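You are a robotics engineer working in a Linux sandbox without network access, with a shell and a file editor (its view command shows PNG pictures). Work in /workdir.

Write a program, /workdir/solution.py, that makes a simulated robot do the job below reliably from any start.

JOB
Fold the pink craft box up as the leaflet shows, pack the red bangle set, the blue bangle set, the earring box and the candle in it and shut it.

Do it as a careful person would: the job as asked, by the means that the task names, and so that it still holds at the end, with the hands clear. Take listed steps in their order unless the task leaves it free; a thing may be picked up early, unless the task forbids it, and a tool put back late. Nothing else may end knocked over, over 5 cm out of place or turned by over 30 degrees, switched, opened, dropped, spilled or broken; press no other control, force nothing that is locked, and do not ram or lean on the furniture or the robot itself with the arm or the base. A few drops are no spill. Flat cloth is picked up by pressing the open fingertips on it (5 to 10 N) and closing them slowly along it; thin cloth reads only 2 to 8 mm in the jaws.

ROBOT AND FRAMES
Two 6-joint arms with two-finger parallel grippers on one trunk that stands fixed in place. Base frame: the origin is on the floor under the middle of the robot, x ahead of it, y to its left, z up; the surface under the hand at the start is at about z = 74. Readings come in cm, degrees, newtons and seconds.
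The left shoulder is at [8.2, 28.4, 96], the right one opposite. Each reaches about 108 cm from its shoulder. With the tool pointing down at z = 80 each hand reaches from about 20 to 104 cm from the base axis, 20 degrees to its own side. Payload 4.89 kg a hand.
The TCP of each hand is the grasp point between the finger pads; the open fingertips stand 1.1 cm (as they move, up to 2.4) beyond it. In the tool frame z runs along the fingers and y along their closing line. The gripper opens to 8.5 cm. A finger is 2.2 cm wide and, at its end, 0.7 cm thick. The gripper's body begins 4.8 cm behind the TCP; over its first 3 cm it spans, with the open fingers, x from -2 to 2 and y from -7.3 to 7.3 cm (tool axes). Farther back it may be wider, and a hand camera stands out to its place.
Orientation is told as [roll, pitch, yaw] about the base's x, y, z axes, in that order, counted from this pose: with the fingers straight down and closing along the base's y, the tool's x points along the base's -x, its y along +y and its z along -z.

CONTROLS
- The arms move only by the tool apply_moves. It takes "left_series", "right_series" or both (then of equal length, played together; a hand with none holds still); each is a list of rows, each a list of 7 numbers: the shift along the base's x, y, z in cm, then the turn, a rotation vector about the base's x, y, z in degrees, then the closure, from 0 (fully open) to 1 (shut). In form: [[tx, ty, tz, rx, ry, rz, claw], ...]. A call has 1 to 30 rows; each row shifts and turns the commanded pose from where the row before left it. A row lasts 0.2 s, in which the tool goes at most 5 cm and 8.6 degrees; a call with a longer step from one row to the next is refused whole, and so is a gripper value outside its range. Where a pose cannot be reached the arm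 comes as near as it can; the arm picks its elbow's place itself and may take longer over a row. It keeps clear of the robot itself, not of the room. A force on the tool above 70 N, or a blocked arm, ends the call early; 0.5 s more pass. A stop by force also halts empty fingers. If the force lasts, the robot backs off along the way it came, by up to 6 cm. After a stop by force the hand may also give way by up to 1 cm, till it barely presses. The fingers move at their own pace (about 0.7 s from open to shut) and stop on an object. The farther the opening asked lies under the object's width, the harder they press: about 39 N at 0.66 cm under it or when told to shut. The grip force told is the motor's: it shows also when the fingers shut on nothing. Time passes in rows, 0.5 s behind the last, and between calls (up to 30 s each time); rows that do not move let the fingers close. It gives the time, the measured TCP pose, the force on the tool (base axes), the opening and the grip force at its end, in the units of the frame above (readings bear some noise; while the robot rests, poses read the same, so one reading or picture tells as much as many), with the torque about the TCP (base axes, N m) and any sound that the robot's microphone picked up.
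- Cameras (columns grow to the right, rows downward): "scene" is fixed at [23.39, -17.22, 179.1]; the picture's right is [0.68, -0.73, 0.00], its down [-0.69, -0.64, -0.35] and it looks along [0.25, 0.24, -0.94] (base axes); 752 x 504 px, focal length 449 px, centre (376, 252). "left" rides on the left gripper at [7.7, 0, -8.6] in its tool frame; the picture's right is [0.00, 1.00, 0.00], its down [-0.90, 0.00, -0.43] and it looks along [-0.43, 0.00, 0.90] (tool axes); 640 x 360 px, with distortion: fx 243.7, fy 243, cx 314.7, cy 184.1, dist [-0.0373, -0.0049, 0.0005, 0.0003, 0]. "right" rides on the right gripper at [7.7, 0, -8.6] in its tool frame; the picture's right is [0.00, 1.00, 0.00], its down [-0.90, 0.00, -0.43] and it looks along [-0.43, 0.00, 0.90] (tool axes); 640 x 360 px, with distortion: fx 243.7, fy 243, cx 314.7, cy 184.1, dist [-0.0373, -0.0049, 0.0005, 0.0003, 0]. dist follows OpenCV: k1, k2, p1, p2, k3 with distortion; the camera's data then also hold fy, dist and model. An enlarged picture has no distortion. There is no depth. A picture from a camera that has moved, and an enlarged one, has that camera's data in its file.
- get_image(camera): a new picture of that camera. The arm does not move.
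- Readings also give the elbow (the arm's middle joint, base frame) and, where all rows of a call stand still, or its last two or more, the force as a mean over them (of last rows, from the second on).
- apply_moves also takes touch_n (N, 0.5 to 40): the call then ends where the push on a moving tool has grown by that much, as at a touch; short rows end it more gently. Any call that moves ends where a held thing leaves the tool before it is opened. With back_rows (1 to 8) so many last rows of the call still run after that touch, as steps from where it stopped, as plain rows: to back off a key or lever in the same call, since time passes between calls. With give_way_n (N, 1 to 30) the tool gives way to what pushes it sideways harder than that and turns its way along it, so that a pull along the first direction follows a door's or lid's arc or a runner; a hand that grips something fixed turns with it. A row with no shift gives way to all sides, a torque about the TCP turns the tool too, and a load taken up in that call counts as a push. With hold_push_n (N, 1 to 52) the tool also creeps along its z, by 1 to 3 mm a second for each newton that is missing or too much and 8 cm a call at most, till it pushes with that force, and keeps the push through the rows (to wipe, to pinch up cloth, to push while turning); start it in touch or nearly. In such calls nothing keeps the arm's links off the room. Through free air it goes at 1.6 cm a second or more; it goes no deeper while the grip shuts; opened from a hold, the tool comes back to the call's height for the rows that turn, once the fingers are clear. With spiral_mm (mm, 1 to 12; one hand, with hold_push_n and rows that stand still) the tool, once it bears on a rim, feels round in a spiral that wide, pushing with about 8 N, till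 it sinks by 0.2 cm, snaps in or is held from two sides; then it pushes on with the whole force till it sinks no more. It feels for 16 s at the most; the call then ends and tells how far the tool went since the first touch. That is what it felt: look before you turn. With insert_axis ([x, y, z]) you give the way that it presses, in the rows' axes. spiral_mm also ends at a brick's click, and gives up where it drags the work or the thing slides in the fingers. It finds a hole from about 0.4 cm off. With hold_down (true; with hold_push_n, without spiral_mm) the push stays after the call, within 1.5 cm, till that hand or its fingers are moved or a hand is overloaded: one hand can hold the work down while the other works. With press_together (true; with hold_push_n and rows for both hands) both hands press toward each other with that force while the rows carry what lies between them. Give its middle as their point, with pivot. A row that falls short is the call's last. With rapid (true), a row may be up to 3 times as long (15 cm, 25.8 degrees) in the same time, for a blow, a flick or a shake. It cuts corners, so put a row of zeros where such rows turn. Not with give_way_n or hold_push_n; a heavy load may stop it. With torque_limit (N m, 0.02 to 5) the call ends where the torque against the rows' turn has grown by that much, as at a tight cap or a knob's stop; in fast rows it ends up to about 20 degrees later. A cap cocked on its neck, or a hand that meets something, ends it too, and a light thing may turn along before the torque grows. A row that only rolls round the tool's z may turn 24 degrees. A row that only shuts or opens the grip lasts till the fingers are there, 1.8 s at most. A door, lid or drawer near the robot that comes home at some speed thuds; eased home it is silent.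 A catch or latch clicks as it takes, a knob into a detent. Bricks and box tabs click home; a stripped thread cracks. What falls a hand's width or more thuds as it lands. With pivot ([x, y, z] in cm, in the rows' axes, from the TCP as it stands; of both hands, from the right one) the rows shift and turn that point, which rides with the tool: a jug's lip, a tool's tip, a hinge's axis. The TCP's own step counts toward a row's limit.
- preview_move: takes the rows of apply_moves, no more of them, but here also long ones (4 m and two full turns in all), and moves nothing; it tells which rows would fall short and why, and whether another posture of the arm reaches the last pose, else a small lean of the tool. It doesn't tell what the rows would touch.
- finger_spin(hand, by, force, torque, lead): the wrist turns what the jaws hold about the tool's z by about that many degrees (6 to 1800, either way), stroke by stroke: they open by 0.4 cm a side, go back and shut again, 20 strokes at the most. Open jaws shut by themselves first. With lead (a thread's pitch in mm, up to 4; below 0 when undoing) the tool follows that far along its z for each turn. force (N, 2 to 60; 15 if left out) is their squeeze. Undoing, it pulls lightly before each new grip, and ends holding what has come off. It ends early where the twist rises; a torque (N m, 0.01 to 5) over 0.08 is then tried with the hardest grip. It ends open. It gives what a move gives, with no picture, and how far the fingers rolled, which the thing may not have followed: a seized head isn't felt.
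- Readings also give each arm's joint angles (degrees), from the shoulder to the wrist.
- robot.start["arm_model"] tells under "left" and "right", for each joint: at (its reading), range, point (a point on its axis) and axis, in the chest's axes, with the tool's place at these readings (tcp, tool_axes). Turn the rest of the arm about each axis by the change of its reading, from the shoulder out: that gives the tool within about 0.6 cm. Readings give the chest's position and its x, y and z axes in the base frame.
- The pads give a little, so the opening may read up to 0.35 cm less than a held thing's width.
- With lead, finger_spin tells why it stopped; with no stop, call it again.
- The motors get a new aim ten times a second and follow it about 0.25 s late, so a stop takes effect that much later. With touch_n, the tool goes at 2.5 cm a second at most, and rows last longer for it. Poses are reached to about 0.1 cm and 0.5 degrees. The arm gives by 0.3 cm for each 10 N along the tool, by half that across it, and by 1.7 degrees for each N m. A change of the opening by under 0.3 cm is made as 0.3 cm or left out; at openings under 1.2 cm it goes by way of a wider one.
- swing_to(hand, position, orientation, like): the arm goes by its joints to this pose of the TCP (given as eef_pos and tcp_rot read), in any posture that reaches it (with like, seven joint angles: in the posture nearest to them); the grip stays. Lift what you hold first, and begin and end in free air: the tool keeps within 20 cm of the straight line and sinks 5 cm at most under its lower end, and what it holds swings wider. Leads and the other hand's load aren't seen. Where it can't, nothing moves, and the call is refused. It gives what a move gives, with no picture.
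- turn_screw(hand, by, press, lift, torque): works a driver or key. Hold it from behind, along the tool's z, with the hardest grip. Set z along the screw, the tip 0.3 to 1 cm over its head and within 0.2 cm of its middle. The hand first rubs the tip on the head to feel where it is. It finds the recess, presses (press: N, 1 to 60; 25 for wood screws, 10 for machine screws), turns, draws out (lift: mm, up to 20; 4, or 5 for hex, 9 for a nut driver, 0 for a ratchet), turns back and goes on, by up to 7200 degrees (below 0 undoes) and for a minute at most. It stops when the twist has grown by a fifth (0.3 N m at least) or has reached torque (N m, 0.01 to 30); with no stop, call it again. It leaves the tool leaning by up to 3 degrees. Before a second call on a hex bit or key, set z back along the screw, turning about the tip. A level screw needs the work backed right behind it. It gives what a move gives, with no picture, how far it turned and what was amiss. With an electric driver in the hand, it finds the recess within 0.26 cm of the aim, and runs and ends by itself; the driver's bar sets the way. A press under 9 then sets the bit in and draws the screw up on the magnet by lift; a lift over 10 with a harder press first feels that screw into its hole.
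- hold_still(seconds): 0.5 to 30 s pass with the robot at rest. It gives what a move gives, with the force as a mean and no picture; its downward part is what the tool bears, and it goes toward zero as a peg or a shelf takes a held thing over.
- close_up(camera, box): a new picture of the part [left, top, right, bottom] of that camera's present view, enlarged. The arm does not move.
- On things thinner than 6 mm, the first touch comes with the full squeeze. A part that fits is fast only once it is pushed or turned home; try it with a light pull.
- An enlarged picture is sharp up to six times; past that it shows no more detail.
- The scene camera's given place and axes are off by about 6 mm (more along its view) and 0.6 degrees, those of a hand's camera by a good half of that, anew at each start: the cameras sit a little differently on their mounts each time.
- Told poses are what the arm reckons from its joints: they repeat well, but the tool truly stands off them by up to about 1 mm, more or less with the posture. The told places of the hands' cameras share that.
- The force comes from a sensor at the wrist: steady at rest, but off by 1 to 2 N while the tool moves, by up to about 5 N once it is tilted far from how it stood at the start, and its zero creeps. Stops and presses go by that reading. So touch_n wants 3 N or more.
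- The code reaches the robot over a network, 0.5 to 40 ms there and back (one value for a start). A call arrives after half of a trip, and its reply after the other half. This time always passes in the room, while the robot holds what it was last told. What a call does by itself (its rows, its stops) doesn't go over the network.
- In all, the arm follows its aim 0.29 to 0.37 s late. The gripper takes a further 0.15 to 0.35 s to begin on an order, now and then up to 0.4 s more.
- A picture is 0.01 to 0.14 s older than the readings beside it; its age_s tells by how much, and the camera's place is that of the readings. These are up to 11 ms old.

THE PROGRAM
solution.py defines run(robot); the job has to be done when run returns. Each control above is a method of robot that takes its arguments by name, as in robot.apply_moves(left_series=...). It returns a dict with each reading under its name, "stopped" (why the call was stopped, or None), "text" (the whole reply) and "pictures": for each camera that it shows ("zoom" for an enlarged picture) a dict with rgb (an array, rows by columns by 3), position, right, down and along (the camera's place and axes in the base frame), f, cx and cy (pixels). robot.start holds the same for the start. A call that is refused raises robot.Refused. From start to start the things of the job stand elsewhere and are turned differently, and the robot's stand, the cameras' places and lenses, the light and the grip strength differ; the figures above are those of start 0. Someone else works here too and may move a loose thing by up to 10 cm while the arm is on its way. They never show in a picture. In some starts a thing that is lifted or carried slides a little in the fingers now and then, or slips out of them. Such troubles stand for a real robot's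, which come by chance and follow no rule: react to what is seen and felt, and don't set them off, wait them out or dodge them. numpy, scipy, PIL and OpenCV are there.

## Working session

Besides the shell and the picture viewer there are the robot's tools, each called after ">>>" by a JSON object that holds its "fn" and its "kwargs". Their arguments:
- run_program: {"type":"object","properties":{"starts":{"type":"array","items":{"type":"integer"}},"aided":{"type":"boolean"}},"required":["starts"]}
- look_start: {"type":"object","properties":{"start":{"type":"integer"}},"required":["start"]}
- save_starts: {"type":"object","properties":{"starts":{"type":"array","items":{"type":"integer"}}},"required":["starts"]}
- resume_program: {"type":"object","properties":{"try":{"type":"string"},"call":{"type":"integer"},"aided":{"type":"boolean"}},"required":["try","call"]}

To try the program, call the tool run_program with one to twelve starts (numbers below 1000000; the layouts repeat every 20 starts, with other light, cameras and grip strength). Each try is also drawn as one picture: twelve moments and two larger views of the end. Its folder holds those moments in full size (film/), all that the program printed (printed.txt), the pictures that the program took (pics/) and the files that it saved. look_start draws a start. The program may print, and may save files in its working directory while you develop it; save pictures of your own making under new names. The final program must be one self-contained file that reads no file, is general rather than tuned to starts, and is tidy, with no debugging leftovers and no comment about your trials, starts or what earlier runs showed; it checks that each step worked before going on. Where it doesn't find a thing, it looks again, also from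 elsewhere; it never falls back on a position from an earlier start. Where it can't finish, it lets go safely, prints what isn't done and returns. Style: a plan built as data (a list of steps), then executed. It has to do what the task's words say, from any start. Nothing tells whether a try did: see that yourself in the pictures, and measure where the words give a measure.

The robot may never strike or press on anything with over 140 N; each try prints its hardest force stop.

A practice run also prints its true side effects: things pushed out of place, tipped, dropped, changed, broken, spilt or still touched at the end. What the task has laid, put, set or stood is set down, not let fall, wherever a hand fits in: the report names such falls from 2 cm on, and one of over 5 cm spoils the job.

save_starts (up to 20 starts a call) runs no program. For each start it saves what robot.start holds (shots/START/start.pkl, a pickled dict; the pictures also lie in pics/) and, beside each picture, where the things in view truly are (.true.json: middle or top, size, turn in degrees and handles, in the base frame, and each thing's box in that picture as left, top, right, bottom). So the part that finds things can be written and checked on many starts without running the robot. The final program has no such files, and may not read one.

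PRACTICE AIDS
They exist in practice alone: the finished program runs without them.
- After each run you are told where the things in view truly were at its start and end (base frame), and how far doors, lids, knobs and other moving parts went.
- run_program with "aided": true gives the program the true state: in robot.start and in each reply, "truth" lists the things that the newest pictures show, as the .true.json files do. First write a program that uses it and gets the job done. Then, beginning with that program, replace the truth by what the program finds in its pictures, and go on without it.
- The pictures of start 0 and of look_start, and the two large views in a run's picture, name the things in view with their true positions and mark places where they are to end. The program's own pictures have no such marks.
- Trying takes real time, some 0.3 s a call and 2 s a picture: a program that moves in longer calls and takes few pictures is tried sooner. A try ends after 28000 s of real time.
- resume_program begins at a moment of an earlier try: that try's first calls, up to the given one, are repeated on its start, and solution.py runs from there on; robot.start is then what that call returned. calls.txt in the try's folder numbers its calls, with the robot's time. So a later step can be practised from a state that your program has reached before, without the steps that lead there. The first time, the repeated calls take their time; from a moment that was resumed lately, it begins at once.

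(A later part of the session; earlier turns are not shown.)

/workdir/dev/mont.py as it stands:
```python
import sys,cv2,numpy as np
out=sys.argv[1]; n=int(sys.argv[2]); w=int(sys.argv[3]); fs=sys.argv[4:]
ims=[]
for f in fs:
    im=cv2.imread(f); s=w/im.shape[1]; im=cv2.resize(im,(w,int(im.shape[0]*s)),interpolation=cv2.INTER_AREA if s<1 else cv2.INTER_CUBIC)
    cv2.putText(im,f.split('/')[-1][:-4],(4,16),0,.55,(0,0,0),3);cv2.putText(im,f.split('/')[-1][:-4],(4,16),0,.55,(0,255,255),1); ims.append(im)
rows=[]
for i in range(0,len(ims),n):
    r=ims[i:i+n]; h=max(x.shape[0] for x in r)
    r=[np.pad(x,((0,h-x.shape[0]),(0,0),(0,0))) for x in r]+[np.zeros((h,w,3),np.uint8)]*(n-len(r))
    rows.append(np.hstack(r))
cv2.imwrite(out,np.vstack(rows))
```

>>> {"fn": "resume_program", "kwargs": {"try": "044_start6", "call": 396, "aided": true}}

```text
start 6: the program ran to its end; ended at 694 s after 51 calls; force stops 0; side effects: none; picture: runs/046_start6/film.png
truly, at the start (base frame, cm): pink craft box middle [42.7, 1.1, 74.1], turned -58.0 degrees; bangle set middle [30.5, 17.1, 74.9], turned 176.0 degrees; pink craft box inside top [42.8, 1.2, 74.3], turned -58.0 degrees; bangle set middle [54.0, -20.2, 74.9], turned -69.0 degrees; earring box middle [32.8, 27.9, 74.9], turned -161.0 degrees; candle middle [39.4, -20.7, 74.9], turned -65.0 degrees; pearl coil middle [55.6, -33.4, 74.5], turned 170.0 degrees; pearl coil middle [49.0, -33.4, 74.5], turned 40.0 degrees; pink craft box right side middle [48.2, -7.8, 74.1], turned to 0.0 degrees (shut 90.0, open 0.0); pink craft box right front ear middle [39.9, -12.8, 74.1], turned to -0.0 degrees (shut 90.0, open 0.0); pearl coil middle [42.4, -33.4, 74.5], turned 110.0 degrees; pink craft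 box right back ear middle [56.1, -2.8, 74.1], turned to 0.0 degrees (shut 90.0, open 0.0); pearl coil middle [55.6, -40.0, 74.5], turned -80.0 degrees; pink craft box lid flap middle [65.5, 15.2, 74.1], turned to 0.0 degrees (shut 90.0, open 0.0); pearl coil middle [49.0, -40.0, 74.5], turned -150.0 degrees; pink craft box left lid wing middle [53.6, 18.9, 74.1], turned to 0.0 degrees (shut 90.0, open 0.0)
truly, at the end (base frame, cm): pink craft box middle [40.5, -0.8, 74.1], turned -58.0 degrees; pink craft box wall top middle [34.7, -4.4, 78.7], turned to 89.4 degrees (shut 90.0, open 0.0); pink craft box front wall middle [34.4, -4.6, 76.4], turned to 89.4 degrees (shut 90.0, open 0.0); pink craft box lid flap middle [35.4, -4.0, 76.7], turned to 86.2 degrees (shut 90.0, open 0.0); pink craft box inner wall middle [35.0, -4.2, 76.4], turned to 89.7 degrees (shut 90.0, open 0.0); pink craft box lid middle [41.1, -0.4, 78.6], turned to 93.4 degrees (shut 90.0, open 0.0); pink craft box left lid wing middle [36.9, 5.8, 76.9], turned to 97.5 degrees (shut 90.0, open 0.0); pink craft box left side middle [36.1, 6.1, 76.4], turned to 90.5 degrees (shut 90.0, open 0.0); pink craft box right side middle [44.8, -7.7, 76.4], turned to 90.4 degrees (shut 90.0, open 0.0); pink craft box back wall middle [46.6, 3.1, 76.4], turned to 87.3 degrees (shut 90.0, open 0.0); pink craft box left back ear middle [43.3, 7.6, 76.4], turned to 89.5 degrees (shut 90.0, open 0.0); craft box leaflet middle [84.9, 5.0, 87.3], turned -90.0 degrees; pearl coil middle [35.8, -33.4, 74.5], turned -50.0 degrees; pearl coil middle [42.4, -33.4, 74.5], turned 110.0 degrees; pearl coil middle [49.0, -33.4, 74.5], turned 40.0 degrees; pearl coil middle [35.8, -40.0, 74.5], turned 80.0 degrees
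truly, parts that move: pink craft box right side turns from 90 (shut) to 0 (open) degrees: 0 at the start, 0 to 90.5 on the way, 90.4 at the end; pink craft box right front ear turns from 90 (shut) to 0 (open) degrees: -0 at the start, -0 to -0 on the way, -0 at the end; pink craft box right back ear turns from 90 (shut) to 0 (open) degrees: 0 at the start, 0 to 100.8 on the way, 90 at the end; pink craft box lid flap turns from 90 (shut) to 0 (open) degrees: 0 at the start, 0 to 104.5 on the way, 86.2 at the end; pink craft box left lid wing turns from 90 (shut) to 0 (open) degrees: 0 at the start, 0 to 97.8 on the way, 97.5 at the end; pink craft box wall top turns from 90 (shut) to 0 (open) degrees: 91.7 at the start, 89.4 to 91.7 on the way, 89.4 at the end; pink craft box inner wall turns from 90 (shut) to 0 (open) degrees: 87.4 at the start, 87.4 to 89.7 on the way, 89.7 at the end; pink craft box front wall turns from 90 (shut) to 0 (open) degrees: 89.4 at the start, 89.4 to 90.6 on the way, 89.4 at the end
The box is folded, packed and shut.
```

```bash
cd /workdir; cat runs/046_start6/log.txt | grep -v gift | cut -c1-230; p=runs/046_start6/pics; python dev/mont.py /tmp/m.png 3 600 $(ls $p/*zoom.png | tail -10 | head -9)
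```

```text
[397 651s] STEP 22 shut the lid real 70
[397 651s]  plan l [ 24.3    0.    17.48  15.     0.   -90.     0.  ] r [ -9.89   0.     9.61 -20.     0.     0.     8.52] 0.0s
[398 652s]    mv l 2 [24.34 -0.   17.46] F [-0.07 -0.31  0.3 ] w 0.0 16.8
[399 654s]    mv r 3 [-9.88  0.05  9.65] F [0.02 0.22 0.6 ] w 8.53 0.0
[402 654s]  look [] [40.46 -0.81 32.02] err [ 0.16  0.04 -0.45] fw=90/89 wt=90/90 iw=90/90 bw=52 lid=48/48 flap=55/56 ls=90/91 lfe=90/90 lbe=92 lw=96/98 rs=90/90 rfe=90 rbe=91 rw=98/97
[403 656s]    mv r 6 [-8.81 -0.01  4.17] F [-0.08  0.05  0.8 ] w 8.53 0.0
[404 661s]    mv l 19 [ 9.75 -0.08 16.64] F [-0.42  0.27  0.8 ] w 0.0 16.7
[405 665s]    mv l 18 [ 9.86 -0.02  8.34] F [-0.41 -0.1   2.3 ] w 0.0 16.8
[408 665s]  T 0 bw=61.7 lid=56.8 lbe=89.4 rbe=89.0 lw=97.5 rw=97.2 [40.57 -0.67 31.79] (74.1, 0) l F[-0.41 -0.1   2.3 ] r F[-0.14 -0.03  0.6 ]
[409 667s]    mv l 6 [ 7.86 -0.06  8.27] F [ 0.5 -0.9  4.6] w 0.0 16.9
[412 667s]  T 6 bw=76.7 lid=60.6 lbe=89.4 rbe=89.1 lw=97.5 rw=97.2 [40.5  -0.77 31.58] (74.1, 0) l F[ 0.5 -0.9  4.6] r F[-0.75  0.12  0.6 ]
[413 669s]    mv l 6 [ 6.32 -0.09  8.59] F [ 0.15 -0.33  1.5 ] w 0.0 17.0
[416 669s]  T 12 bw=84.5 lid=60.8 flap=55.8 lbe=89.4 rbe=89.2 rw=97.2 [40.47 -0.77 31.79] (74.1, 0) l F[ 0.15 -0.33  1.5 ] r F[-0.58  0.01  0.4 ]
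[417 671s]    mv l 6 [ 4.02 -0.04  8.54] F [ 0.29 -0.3   2.  ] w 0.0 16.5
[420 671s]  T 18 bw=90.5 lid=68.6 flap=55.8 lbe=90.0 rbe=90.0 rw=97.2 [40.43 -0.77 31.79] (74.1, 0) l F[ 0.29 -0.3   2.  ] r F[-0.61  0.15  0.8 ]
[421 674s]    mv r 10 [-9.69  0.03  8.89] F [-1.47 -0.85 -0.8 ] w 8.53 0.0
[424 674s]  T 0 bw=90.1 lid=65.6 flap=53.4 rs=90.4 lbe=90.0 rbe=90.0 lw=97.5 rw=97.2 [40.42 -0.8  32.  ] (74.1, 0) l F[1.61 0.88 5.5 ] r F[-1.47 -0.85 -0.8 ]
[425 675s]    mv r 4 [-7.75  0.01  8.7 ] F [-3.63 -0.33 -4.5 ] w 8.53 0.2
[428 675s]  T 2 bw=90.5 lid=59.1 flap=90.7 rs=90.4 lbe=90.0 rbe=90.0 lw=97.5 [40.43 -0.8  32.13] (74.1, 0) l F[ 5.26  2.37 16.  ] r F[-3.63 -0.33 -4.5 ]
[429 676s]    mv r 2 [-7.04 -0.01  8.45] F [-3.01  0.47 -1.7 ] w 8.53 0.0
[432 676s]  T 4 bw=89.5 lid=66.5 flap=102.4 rs=90.4 lbe=90.0 rbe=90.0 lw=97.5 [40.44 -0.8  32.2 ] (74.1, 0) l F[2.48 0.57 6.6 ] r F[-3.01  0.47 -1.7 ]
[433 678s]    mv l 8 [ 3.44 -0.06  7.85] F [ 2.07 -0.47  7.5 ] w 0.0 17.0
[433 678s]    mv r 8 [-7.38 -0.    5.9 ] F [-2.28  0.13 -1.5 ] w 8.53 0.1
[434 682s]    mv r 12 [-8.85 -0.01  4.2 ] F [-0.99  0.5  -0.8 ] w 8.53 0.0
[437 682s]  T x bw=89.8 lid=82.4 flap=95.0 rs=90.4 lbe=90.0 lw=97.5 [40.4  -0.8  31.92] (74.1, 0) l F[ 0.61 -0.15  2.8 ] r F[-0.99  0.5  -0.8 ]
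[438 685s]    mv l 14 [ 3.   -0.05  6.91] F [0.1  1.47 7.5 ] w 0.0 16.8
[441 685s]  T x bw=89.5 lid=93.0 flap=87.0 rs=90.4 lbe=90.0 lw=97.5 [40.44 -0.8  32.2 ] (74.1, 0) l F[0.1  1.47 7.5 ] r F[-0.13  0.55 -0.3 ]
[442 690s]    mv l 18 [24.32 -0.04 17.42] F [-0.65  0.29 -0.1 ] w 0.0 17.6
[443 690s]    mv r 1 [-9.95  0.02  4.2 ] F [-0.25  0.16  0.3 ] w 8.53 0.1
[444 692s]    mv r 5 [-10.     0.    14.21] F [ 0.55  0.13 -0.2 ] w 8.53 0.2
[447 692s]  look ['lid'] [40.33 -0.93 32.3 ] err [ 0.18  0.04 -0.11] fw=90/89 wt=90/89 iw=90/90 bw=90/87 lid=93/93 flap=87/86 ls=90/90 lfe=90 lbe=92/90 lw=96/98 rs=90/90 rfe=90 rbe=91 rw=98
[447 692s] END real 153
```

View /tmp/m.png

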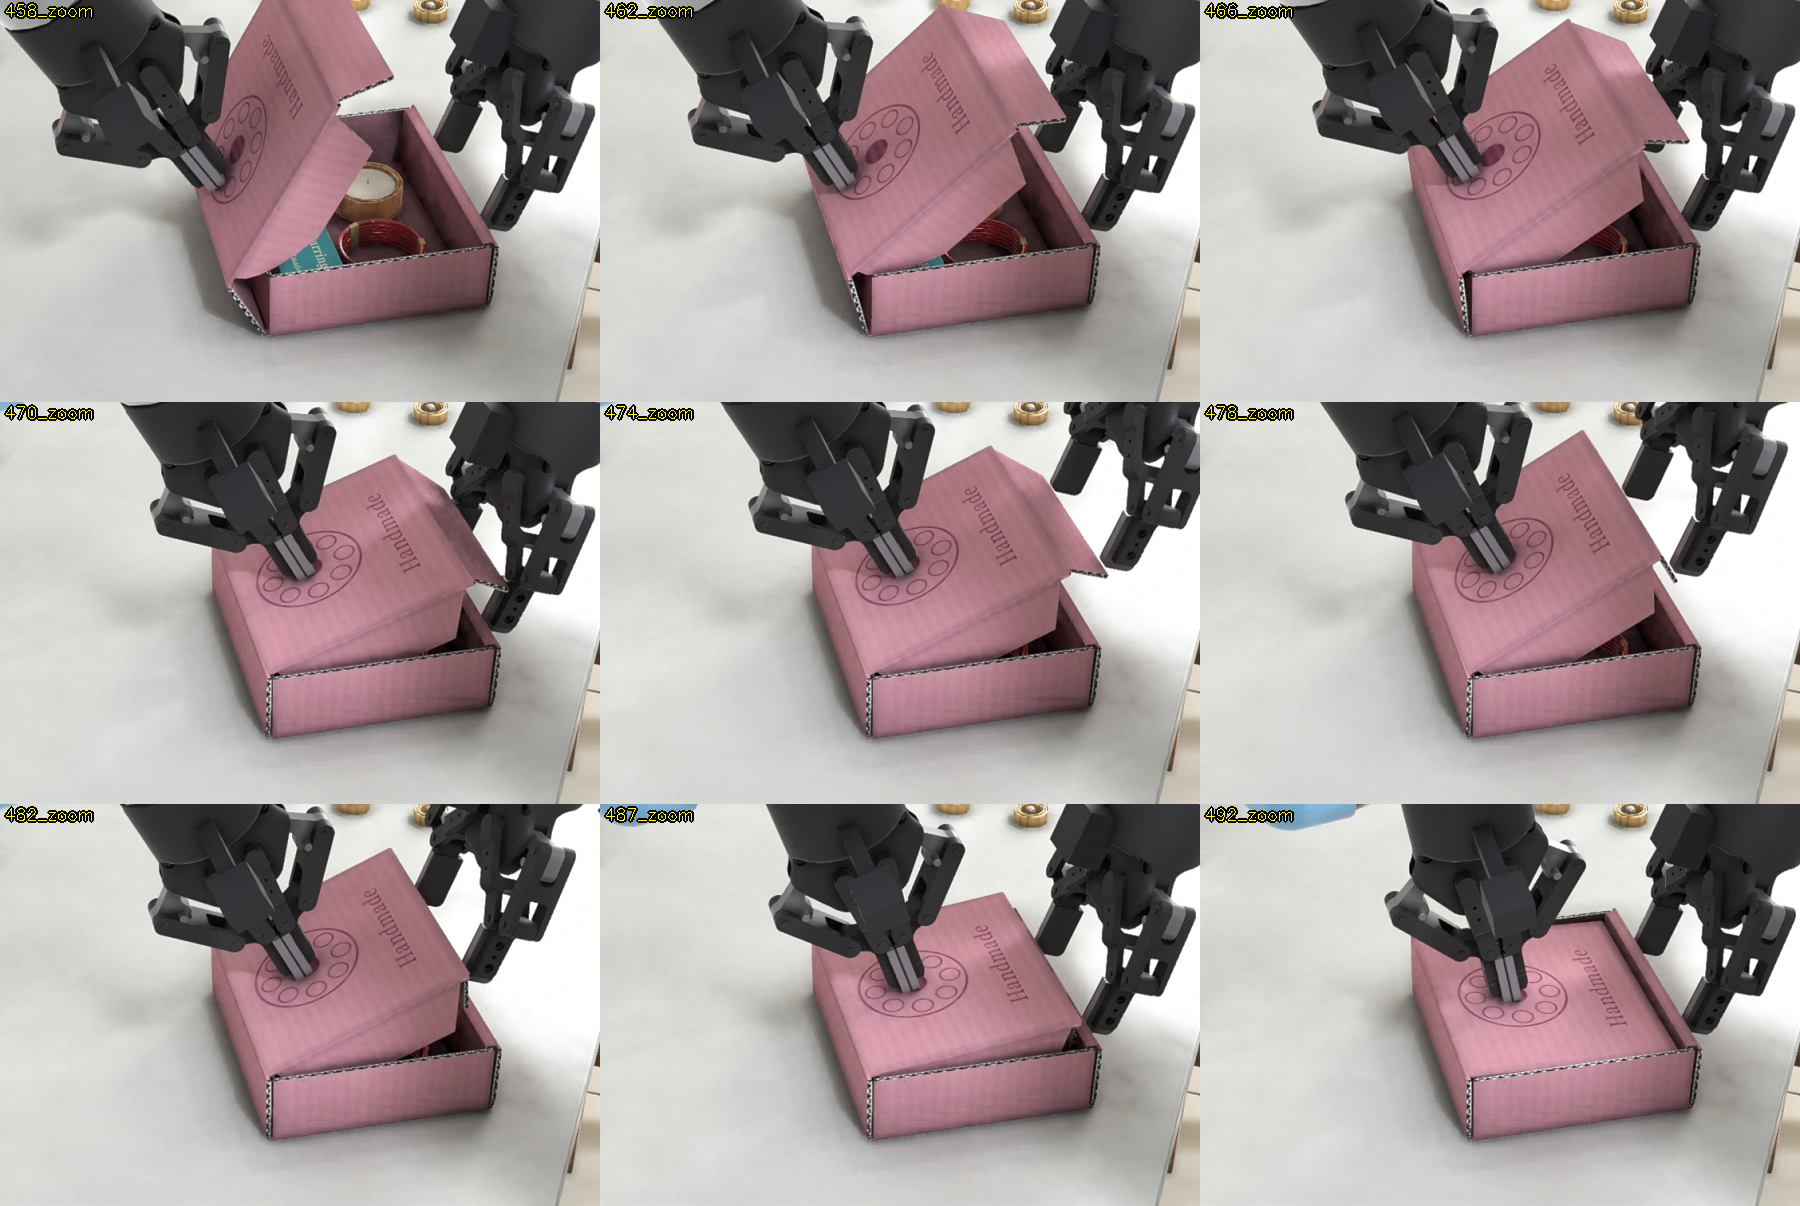

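```bash
cd /workdir && ls && wc -l src/*.py && ls runs | tail -12 && cat dev/mk.py
```

```text
dev
geo.py
pics
rect.py
runs
shots
solution.py
src
src_v1
src_v2
start0
summ.py
   64 src/a_base.py
  154 src/b_box.py
   96 src/c_arm.py
  212 src/d_see.py
   97 src/e_gift.py
  114 src/f_move.py
  237 src/g_job.py
  431 src/h_fold.py
  170 src/i_pack.py
   92 src/j_plan.py
 1667 total
040_start10
040_start2
040_start4
040_start6
040_start7
040_start9
041_start6
042_start6
043_start6
044_start6
045_start6
046_start6
"""usage: mk.py [last=N] [state=path] [aided=0] [verbose=0] [tries=N] | mk.py final"""
import sys,glob,pickle,base64
a=dict(x.split('=') for x in sys.argv[1:] if '=' in x)
s=''.join(open(f).read() for f in sorted(glob.glob('/workdir/src/*.py')))
if 'final' not in sys.argv:
    st='None'
    if 'state' in a:
        f=sorted(glob.glob(a['state']))[0]; d=open(f,'rb').read(); st=f"pickle.loads(base64.b64decode({base64.b64encode(d)!r}))"; print(f,'call',pickle.loads(d)['n'])
    s+=open('/workdir/dev/hook.py').read()+f"LAST={a.get('last',99)}; AIDED={a.get('aided',1)}; VERBOSE={a.get('verbose',1)}; STATE={st}\n"
    if 'tries' in a: s+=f"TRIES={a['tries']}\n"
    if 'extra' in a: s+=open(a['extra']).read()
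open('/workdir/solution.py','w').write(s); compile(s,'s','exec')
```

```bash
cd /workdir && cat src/a_base.py src/b_box.py src/c_arm.py
```

```text
"""Fold the pink mailer box, pack the four gifts in it and shut it.

Lengths are in cm, angles in degrees. The box frame has its origin on the table under the
middle of the box's floor, u towards the lid, v to the left and z up.
"""
import re
from collections import namedtuple
from itertools import product

import cv2
import numpy as np
from scipy.optimize import least_squares
from scipy.spatial.transform import Rotation

U, V, Z = np.eye(3)
HANDS = ("left", "right")
SIDE = {"left": 1, "right": -1}
OTHER = {"left": "right", "right": "left"}
TABLE_GUESS = 74.0


class Trouble(Exception):
    """A step did not work out."""


def vec(*values):
    return np.array(values, float)


def norm(v):
    return np.linalg.norm(v, axis=-1)


def unit(v):
    return v / norm(v)[..., None]


def sin(angle):
    return np.sin(np.radians(angle))


def cos(angle):
    return np.cos(np.radians(angle))


def wrap(angle):
    return (angle + 180) % 360 - 180


def turn(rotvec):
    return Rotation.from_rotvec(rotvec, degrees=True).as_matrix()


def steps(first, last, step):
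    """Evenly spaced values from first to last, at most step apart."""
    return np.linspace(first, last, int(np.ceil(abs(last - first) / step - 1e-9)) + 1)


def arc(hinge, out, radius, angle, off=0.0):
    """Point on a panel that lay along `out` and is raised by `angle`; `off` its outer face."""
    along, normal = cos(angle) * out + sin(angle) * Z, sin(angle) * out - cos(angle) * Z
    return hinge + radius * along + off * normal


# ----------------------------------------------------------------------------- the box
# The blank is a tree of flat panels. Each is given by its parent, a point on its crease,
# the way it points from there when flat, and its outline on the flat blank. The floor's angle
# tells how far the box is tipped over its back crease.

CARD = 0.3
Panel = namedtuple("Panel", "parent hinge out outline length normals offsets pink")


def make_panel(parent, hinge, out, outline, creases=(0,)):
    """`creases` numbers the sides of the outline that are folds rather than cut edges."""
    outline = np.array(outline, float)
    sides = np.roll(outline, -1, 0) - outline
    normals = unit(np.stack([sides[:, 1], -sides[:, 0], 0 * sides[:, 0]], 1))
    normals *= np.sign(((outline - outline.mean(0)) * normals[:, :2]).sum(1))[:, None]
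    offsets = (normals[:, :2] * outline).sum(1)
    pink = [k in creases for k in range(len(outline))] + [True, True]
    hinge = vec(*hinge, CARD / 2)
    return Panel(parent, hinge, out, outline, ((outline - hinge[:2]) @ out[:2]).max(),
                 np.vstack([normals, Z, -Z]), np.r_[offsets, CARD, 0], np.array(pink))


def strip(u0, u1, half0, half1=None):
    half1 = half1 or half0
    return [(u0, half0), (u0, -half0), (u1, -half1), (u1, half1)]


def make_blank():
    panels = {
        "floor": make_panel(None, (7.17, 0), -U, strip(-7.17, 7.17, 8.15), (0, 1, 2, 3)),
        "front wall": make_panel("floor", (-7.17, 0), -U, strip(-7.17, -11.72, 8.3), (0, 2)),
        "wall top": make_panel("front wall", (-11.72, 0), -U, strip(-11.72, -12.35, 7.9), (0, 2)),
        "inner wall": make_panel("wall top", (-12.35, 0), -U, strip(-12.35, -16.7, 7.9, 7.6)),
        "back wall": make_panel("floor", (7.17, 0), U, strip(7.17, 11.66, 8.15), (0, 2)),
        "lid": make_panel("back wall", (11.66, 0), U, strip(11.66, 24.95, 7.7), (0, 1, 2, 3)),
        "flap": make_panel("lid", (24.95, 0), U, strip(24.95, 28.75, 7.3, 6.1))}
    for name, s in SIDE.items():
        def mirror(*points):
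            return [(u, s * v) for u, v in points]
        side = name + " side"
        panels[side] = make_panel("floor", (0, s * 8.15), s * V, mirror(
            (-6.85, 8.15), (6.85, 8.15), (6.85, 12.7), (-6.85, 12.7)), (0, 1, 3))
        panels[name + " front ear"] = make_panel(side, (-6.85, s * 8.15), -U, mirror(
            (-6.85, 12.45), (-6.85, 8.45), (-12.65, 8.45), (-12.65, 11.45), (-10.8, 12.45)))
        panels[name + " back ear"] = make_panel(side, (6.85, s * 8.15), U, mirror(
            (6.85, 12.45), (6.85, 8.45), (12.1, 8.45), (12.1, 11.45), (10.2, 12.45)))
        panels[name + " wing"] = make_panel("lid", (18.3, s * 7.7), s * V, mirror(
            (24.3, 7.7), (12.3, 7.7), (12.7, 8.8), (13.5, 9.7), (14.7, 10.6), (16.4, 11.45), (23, 11.45)))
    return panels


PANELS = make_blank()


def outline_points(spacing):
    """Points along all edges of both faces of each panel, with the edges' directions."""
    found = {}
    for name, panel in PANELS.items():
        rows = []
        for a, b, out in zip(panel.outline, np.roll(panel.outline, -1, 0), panel.normals):
            count = int(norm(b - a) / spacing)
            rows += [(*(a + (b - a) * (k + 0.5) / count), z, *out) for k in range(count) for z in (0, CARD)
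                     if count < 5 or 0 < k < count - 1]
        rows = np.array(rows)
        on_tab = (rows[:, 0] < -16.6) & (abs(abs(rows[:, 1]) - 4.5) < 2)
        found[name] = rows[~on_tab]
    return found


def face_points(spacing):
    """Points spread over the middle plane of each panel."""
    found = {}
    for name, panel in PANELS.items():
        low, high = panel.outline.min(0) + 0.3, panel.outline.max(0) - 0.3
        grid = vec(*product(steps(low[0], high[0], spacing), steps(low[1], high[1], spacing), [CARD / 2]))
        found[name] = grid[(grid @ panel.normals.T < panel.offsets).all(1)]
    return found


EDGE_POINTS, FACE_POINTS = outline_points(0.6), face_points(1.5)


class Box:
    """Where the box stands and how far each crease is folded."""

    def __init__(self, x, y, heading, table, angles=None):
        self.x, self.y, self.heading, self.table = x, y, heading, table
        self.angles = dict(angles or dict.fromkeys(PANELS, 0.0))

    def but(self, angles=(), shift=(0, 0, 0, 0)):
        return Box(*(vec(self.x, self.y, self.heading, self.table) + shift), {**self.angles, **dict(angles)})

    @property
    def origin(self):
        return vec(self.x, self.y, self.table)

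    @property
    def axes(self):
        return turn(self.heading * Z)

    def to_base(self, points):
        return np.asarray(points, float) @ self.axes.T + self.origin

    def from_base(self, points):
        return (points - self.origin) @ self.axes

    def poses(self, ways):
        """Hand poses given in the box frame, in the base frame."""
        poses = np.array(ways, float).reshape(-1, 7)
        poses[:, :3] = self.to_base(poses[:, :3])
        poses[:, 3:5] = poses[:, 3:5] @ self.axes[:2, :2].T
        poses[:, 5] += self.heading
        return poses

    def frames(self):
        """For each panel, the turn and shift that take it from the flat blank to its place."""
        folds = turn([np.cross(p.out, Z) * self.angles[name] for name, p in PANELS.items()])
        frames = {None: (self.axes, self.origin)}
        for fold, (name, panel) in zip(folds, PANELS.items()):
            axes, shift = frames[panel.parent]
            frames[name] = axes @ fold, shift + axes @ (panel.hinge - fold @ panel.hinge)
        del frames[None]
        return frames

    def place(self, points):
        return np.vstack([points[name][:, :3] @ axes.T + shift for name, (axes, shift) in self.frames().items()])

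    def balls(self):
        """Small balls on the parts of the box that stand up."""
        points = self.place(FACE_POINTS)
        points = points[points[:, 2] > self.table + 1]
        return np.c_[points, np.full(len(points), 0.4)]

    def cast(self, eye, rays, names=PANELS):
        """For each ray, how far off it meets the card (or inf), and whether that is pink there."""
        depth, pink = np.full(len(rays), np.inf), np.zeros(len(rays), bool)
        frames = self.frames()
        for name in names:
            (axes, shift), panel = frames[name], PANELS[name]
            normals = panel.normals @ axes.T
            slope = normals @ rays.T + 1e-12
            reach = (panel.offsets - normals @ (eye - shift))[:, None] / slope
            entry = np.where(slope < 0, reach, 0)
            near = entry.max(0)
            hit = (near < np.where(slope > 0, reach, np.inf).min(0)) & (near < depth) & (near > 0)
            depth[hit], pink[hit] = near[hit], panel.pink[entry[:, hit].argmax(0)]
        return depth, pink


def carried_by(name):
    """The panel and all that hang on it."""
    return [name] + [n for child, p in PANELS.items() if p.parent == name for n in carried_by(child)]


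# ----------------------------------------------------------------------------- the arms
# A hand's pose is [x, y, z, lean x, lean y, yaw, gap]: the TCP, the way and amount that the
# gripper's body leans, its yaw (0: camera towards -x, closing along y) and its opening.

OPEN = 8.52
PAD, PAD_WIDTH = 0.7, 2.2
SHOULDER = vec(6, 42, 96)
UPPER_ARM, FOREARM, ARM_OFFSET, WRIST_LINK, WRIST_TO_TCP = 42.5, 39.2, 13.4, 10.0, 24.2
SHOULDER_BASE, BASE_RADIUS = vec(3, 45.4, 94.6), 18.9
ROLL_LIMIT = 162


def tip_length(gap):
    """How far the fingertips stand beyond the TCP."""
    return np.sqrt(5.75 ** 2 - (gap / 2 - 0.57) ** 2) - 3.36


def tilt(lean):
    lean = np.asarray(lean, float)
    return turn(np.stack([-lean[..., 1], lean[..., 0], 0 * lean[..., 0]], -1))


def tool_axes(pose):
    return tilt(pose[..., 3:5]) @ turn(pose[..., 5:6] * Z) * vec(-1, 1, -1)


def way(at, lean=(0, 0), gap=0.0, off=(0, 0), yaw=0.0):
    """The pose that brings the point `off` from the middle of the fingertips to `at`."""
    tcp = np.asarray(at, float) + tilt(lean[:2]) @ vec(-off[0], -off[1], tip_length(gap))
    return vec(*tcp, lean[0], lean[1], yaw, gap)


def posture(hand, poses):
    """Joint places of an arm for the poses, and by how much it is within its range."""
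    side, axes = SIDE[hand], tool_axes(poses)
    down = axes[:, :, 2]
    shoulder = SHOULDER * vec(1, side, 1)
    wrist = poses[:, :3] - WRIST_TO_TCP * down
    rel = wrist - shoulder
    swing = np.degrees(np.arctan2(rel[:, 1], rel[:, 0])
                       + side * np.arcsin(np.clip(ARM_OFFSET / norm(rel[:, :2]), 0, 1)))
    ahead = np.stack([cos(swing), sin(swing), 0 * swing], 1)
    inward = side * np.cross(ahead, Z)
    link = side * unit(np.cross(inward, down))
    knee = wrist - WRIST_LINK * link
    end = knee - ARM_OFFSET * inward - shoulder
    span = norm(end)
    rise = np.arctan2(end[:, 2], (end * ahead).sum(1)) + np.arccos(np.clip(
        (UPPER_ARM ** 2 + span ** 2 - FOREARM ** 2) / (2 * UPPER_ARM * span), -1, 1))
    elbow = shoulder + UPPER_ARM * (np.cos(rise)[:, None] * ahead + np.sin(rise)[:, None] * Z)
    across = axes[:, :, 0]
    roll = np.degrees(np.arctan2((np.cross(link, across) * down).sum(1), -(link * across).sum(1)))
    roll = poses[:, 5] - swing + wrap(roll - poses[:, 5] + swing)
    from_base = norm(end + shoulder - 2 * inward - SHOULDER_BASE * vec(1, side, 1)) - BASE_RADIUS
    spare = np.min([UPPER_ARM + FOREARM - 1 - span, (ROLL_LIMIT - abs(roll)) / 3, from_base], 0)
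    return dict(shoulder=shoulder + 0 * wrist, elbow=elbow, end=end + shoulder, knee=knee, wrist=wrist,
                inward=inward, link=link, axes=axes, swing=swing, roll=roll, spare=spare)


def hand_balls(poses):
    """Balls (x, y, z, radius) that cover the gripper; the first four are the finger pads."""
    half, tip = poses[:, 6] / 2, tip_length(poses[:, 6])
    balls = [(0, s * (half + out), tip - back, r)
             for out, back, r in ((0.35, 0.8, 1.0), (0.5, 2.7, 1.2)) for s in (1, -1)]
    for s in (1, -1):
        balls += [(0, s * (half + 1.5), tip - 5.0, 1.7), (0, s * (0.6 * half + 3.0), tip - 7.2, 1.9),
                  (0, s * (0.25 * half + 4.4), tip - 9.3, 2.0), (0, s * (0.5 * half + 0.5), tip - 7.0, 2.0)]
    balls += [(0, 0, -7.5, 3.4), (0, 0, -10.5, 4.2), (0, 0, -14, 4.2), (0, 0, -17.5, 4.2),
              (8.2, 0, -9.6, 2.9), (5.5, 0, -12, 2.2), (-4.2, 0, -11.5, 2.7)]
    local = np.stack([np.stack(np.broadcast_arrays(*ball, half)[:4], 1) for ball in balls], 1)
    local[..., :3] = poses[:, None, :3] + local[..., :3] @ tool_axes(poses).transpose(0, 2, 1)
    return local


def arm_balls(hand, poses):
    """Balls that cover the gripper and the arm."""
    p = posture(hand, poses)
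    inward, down = p["inward"], p["axes"][:, :, 2]
    tubes = [(p["wrist"] + 3 * down, p["wrist"] - 3 * down, 4.4, 3),
             (p["knee"] + 5 * p["link"], p["knee"] - 3 * p["link"], 4.4, 3),
             (p["end"] + 8 * inward, p["end"] - 2 * inward, 4.4, 4),
             (p["end"], p["elbow"], 4.9, 10),
             (p["elbow"] + 16 * inward, p["elbow"] + 2 * inward, 6.5, 4),
             (p["elbow"] + 13.8 * inward, p["shoulder"] + 13.8 * inward, 6.3, 9)]
    balls = [np.c_[a + (b - a) * t, np.full(len(poses), r)] for a, b, r, n in tubes for t in np.linspace(0, 1, n)]
    return np.concatenate([hand_balls(poses), np.stack(balls, 1)], 1)


def room(balls, others):
    """For each set of balls, its least distance from the other balls."""
    a, b = balls.reshape(-1, 4).astype(np.float32), others.reshape(-1, 4).astype(np.float32)
    square = (a[:, :3] ** 2).sum(1)[:, None] + (b[:, :3] ** 2).sum(1) - 2 * a[:, :3] @ b[:, :3].T
    distance = (np.sqrt(np.maximum(square, 0)) - b[:, 3]).min(1, initial=99) - a[:, 3]
    return distance.reshape(len(balls), -1).min(1)
```

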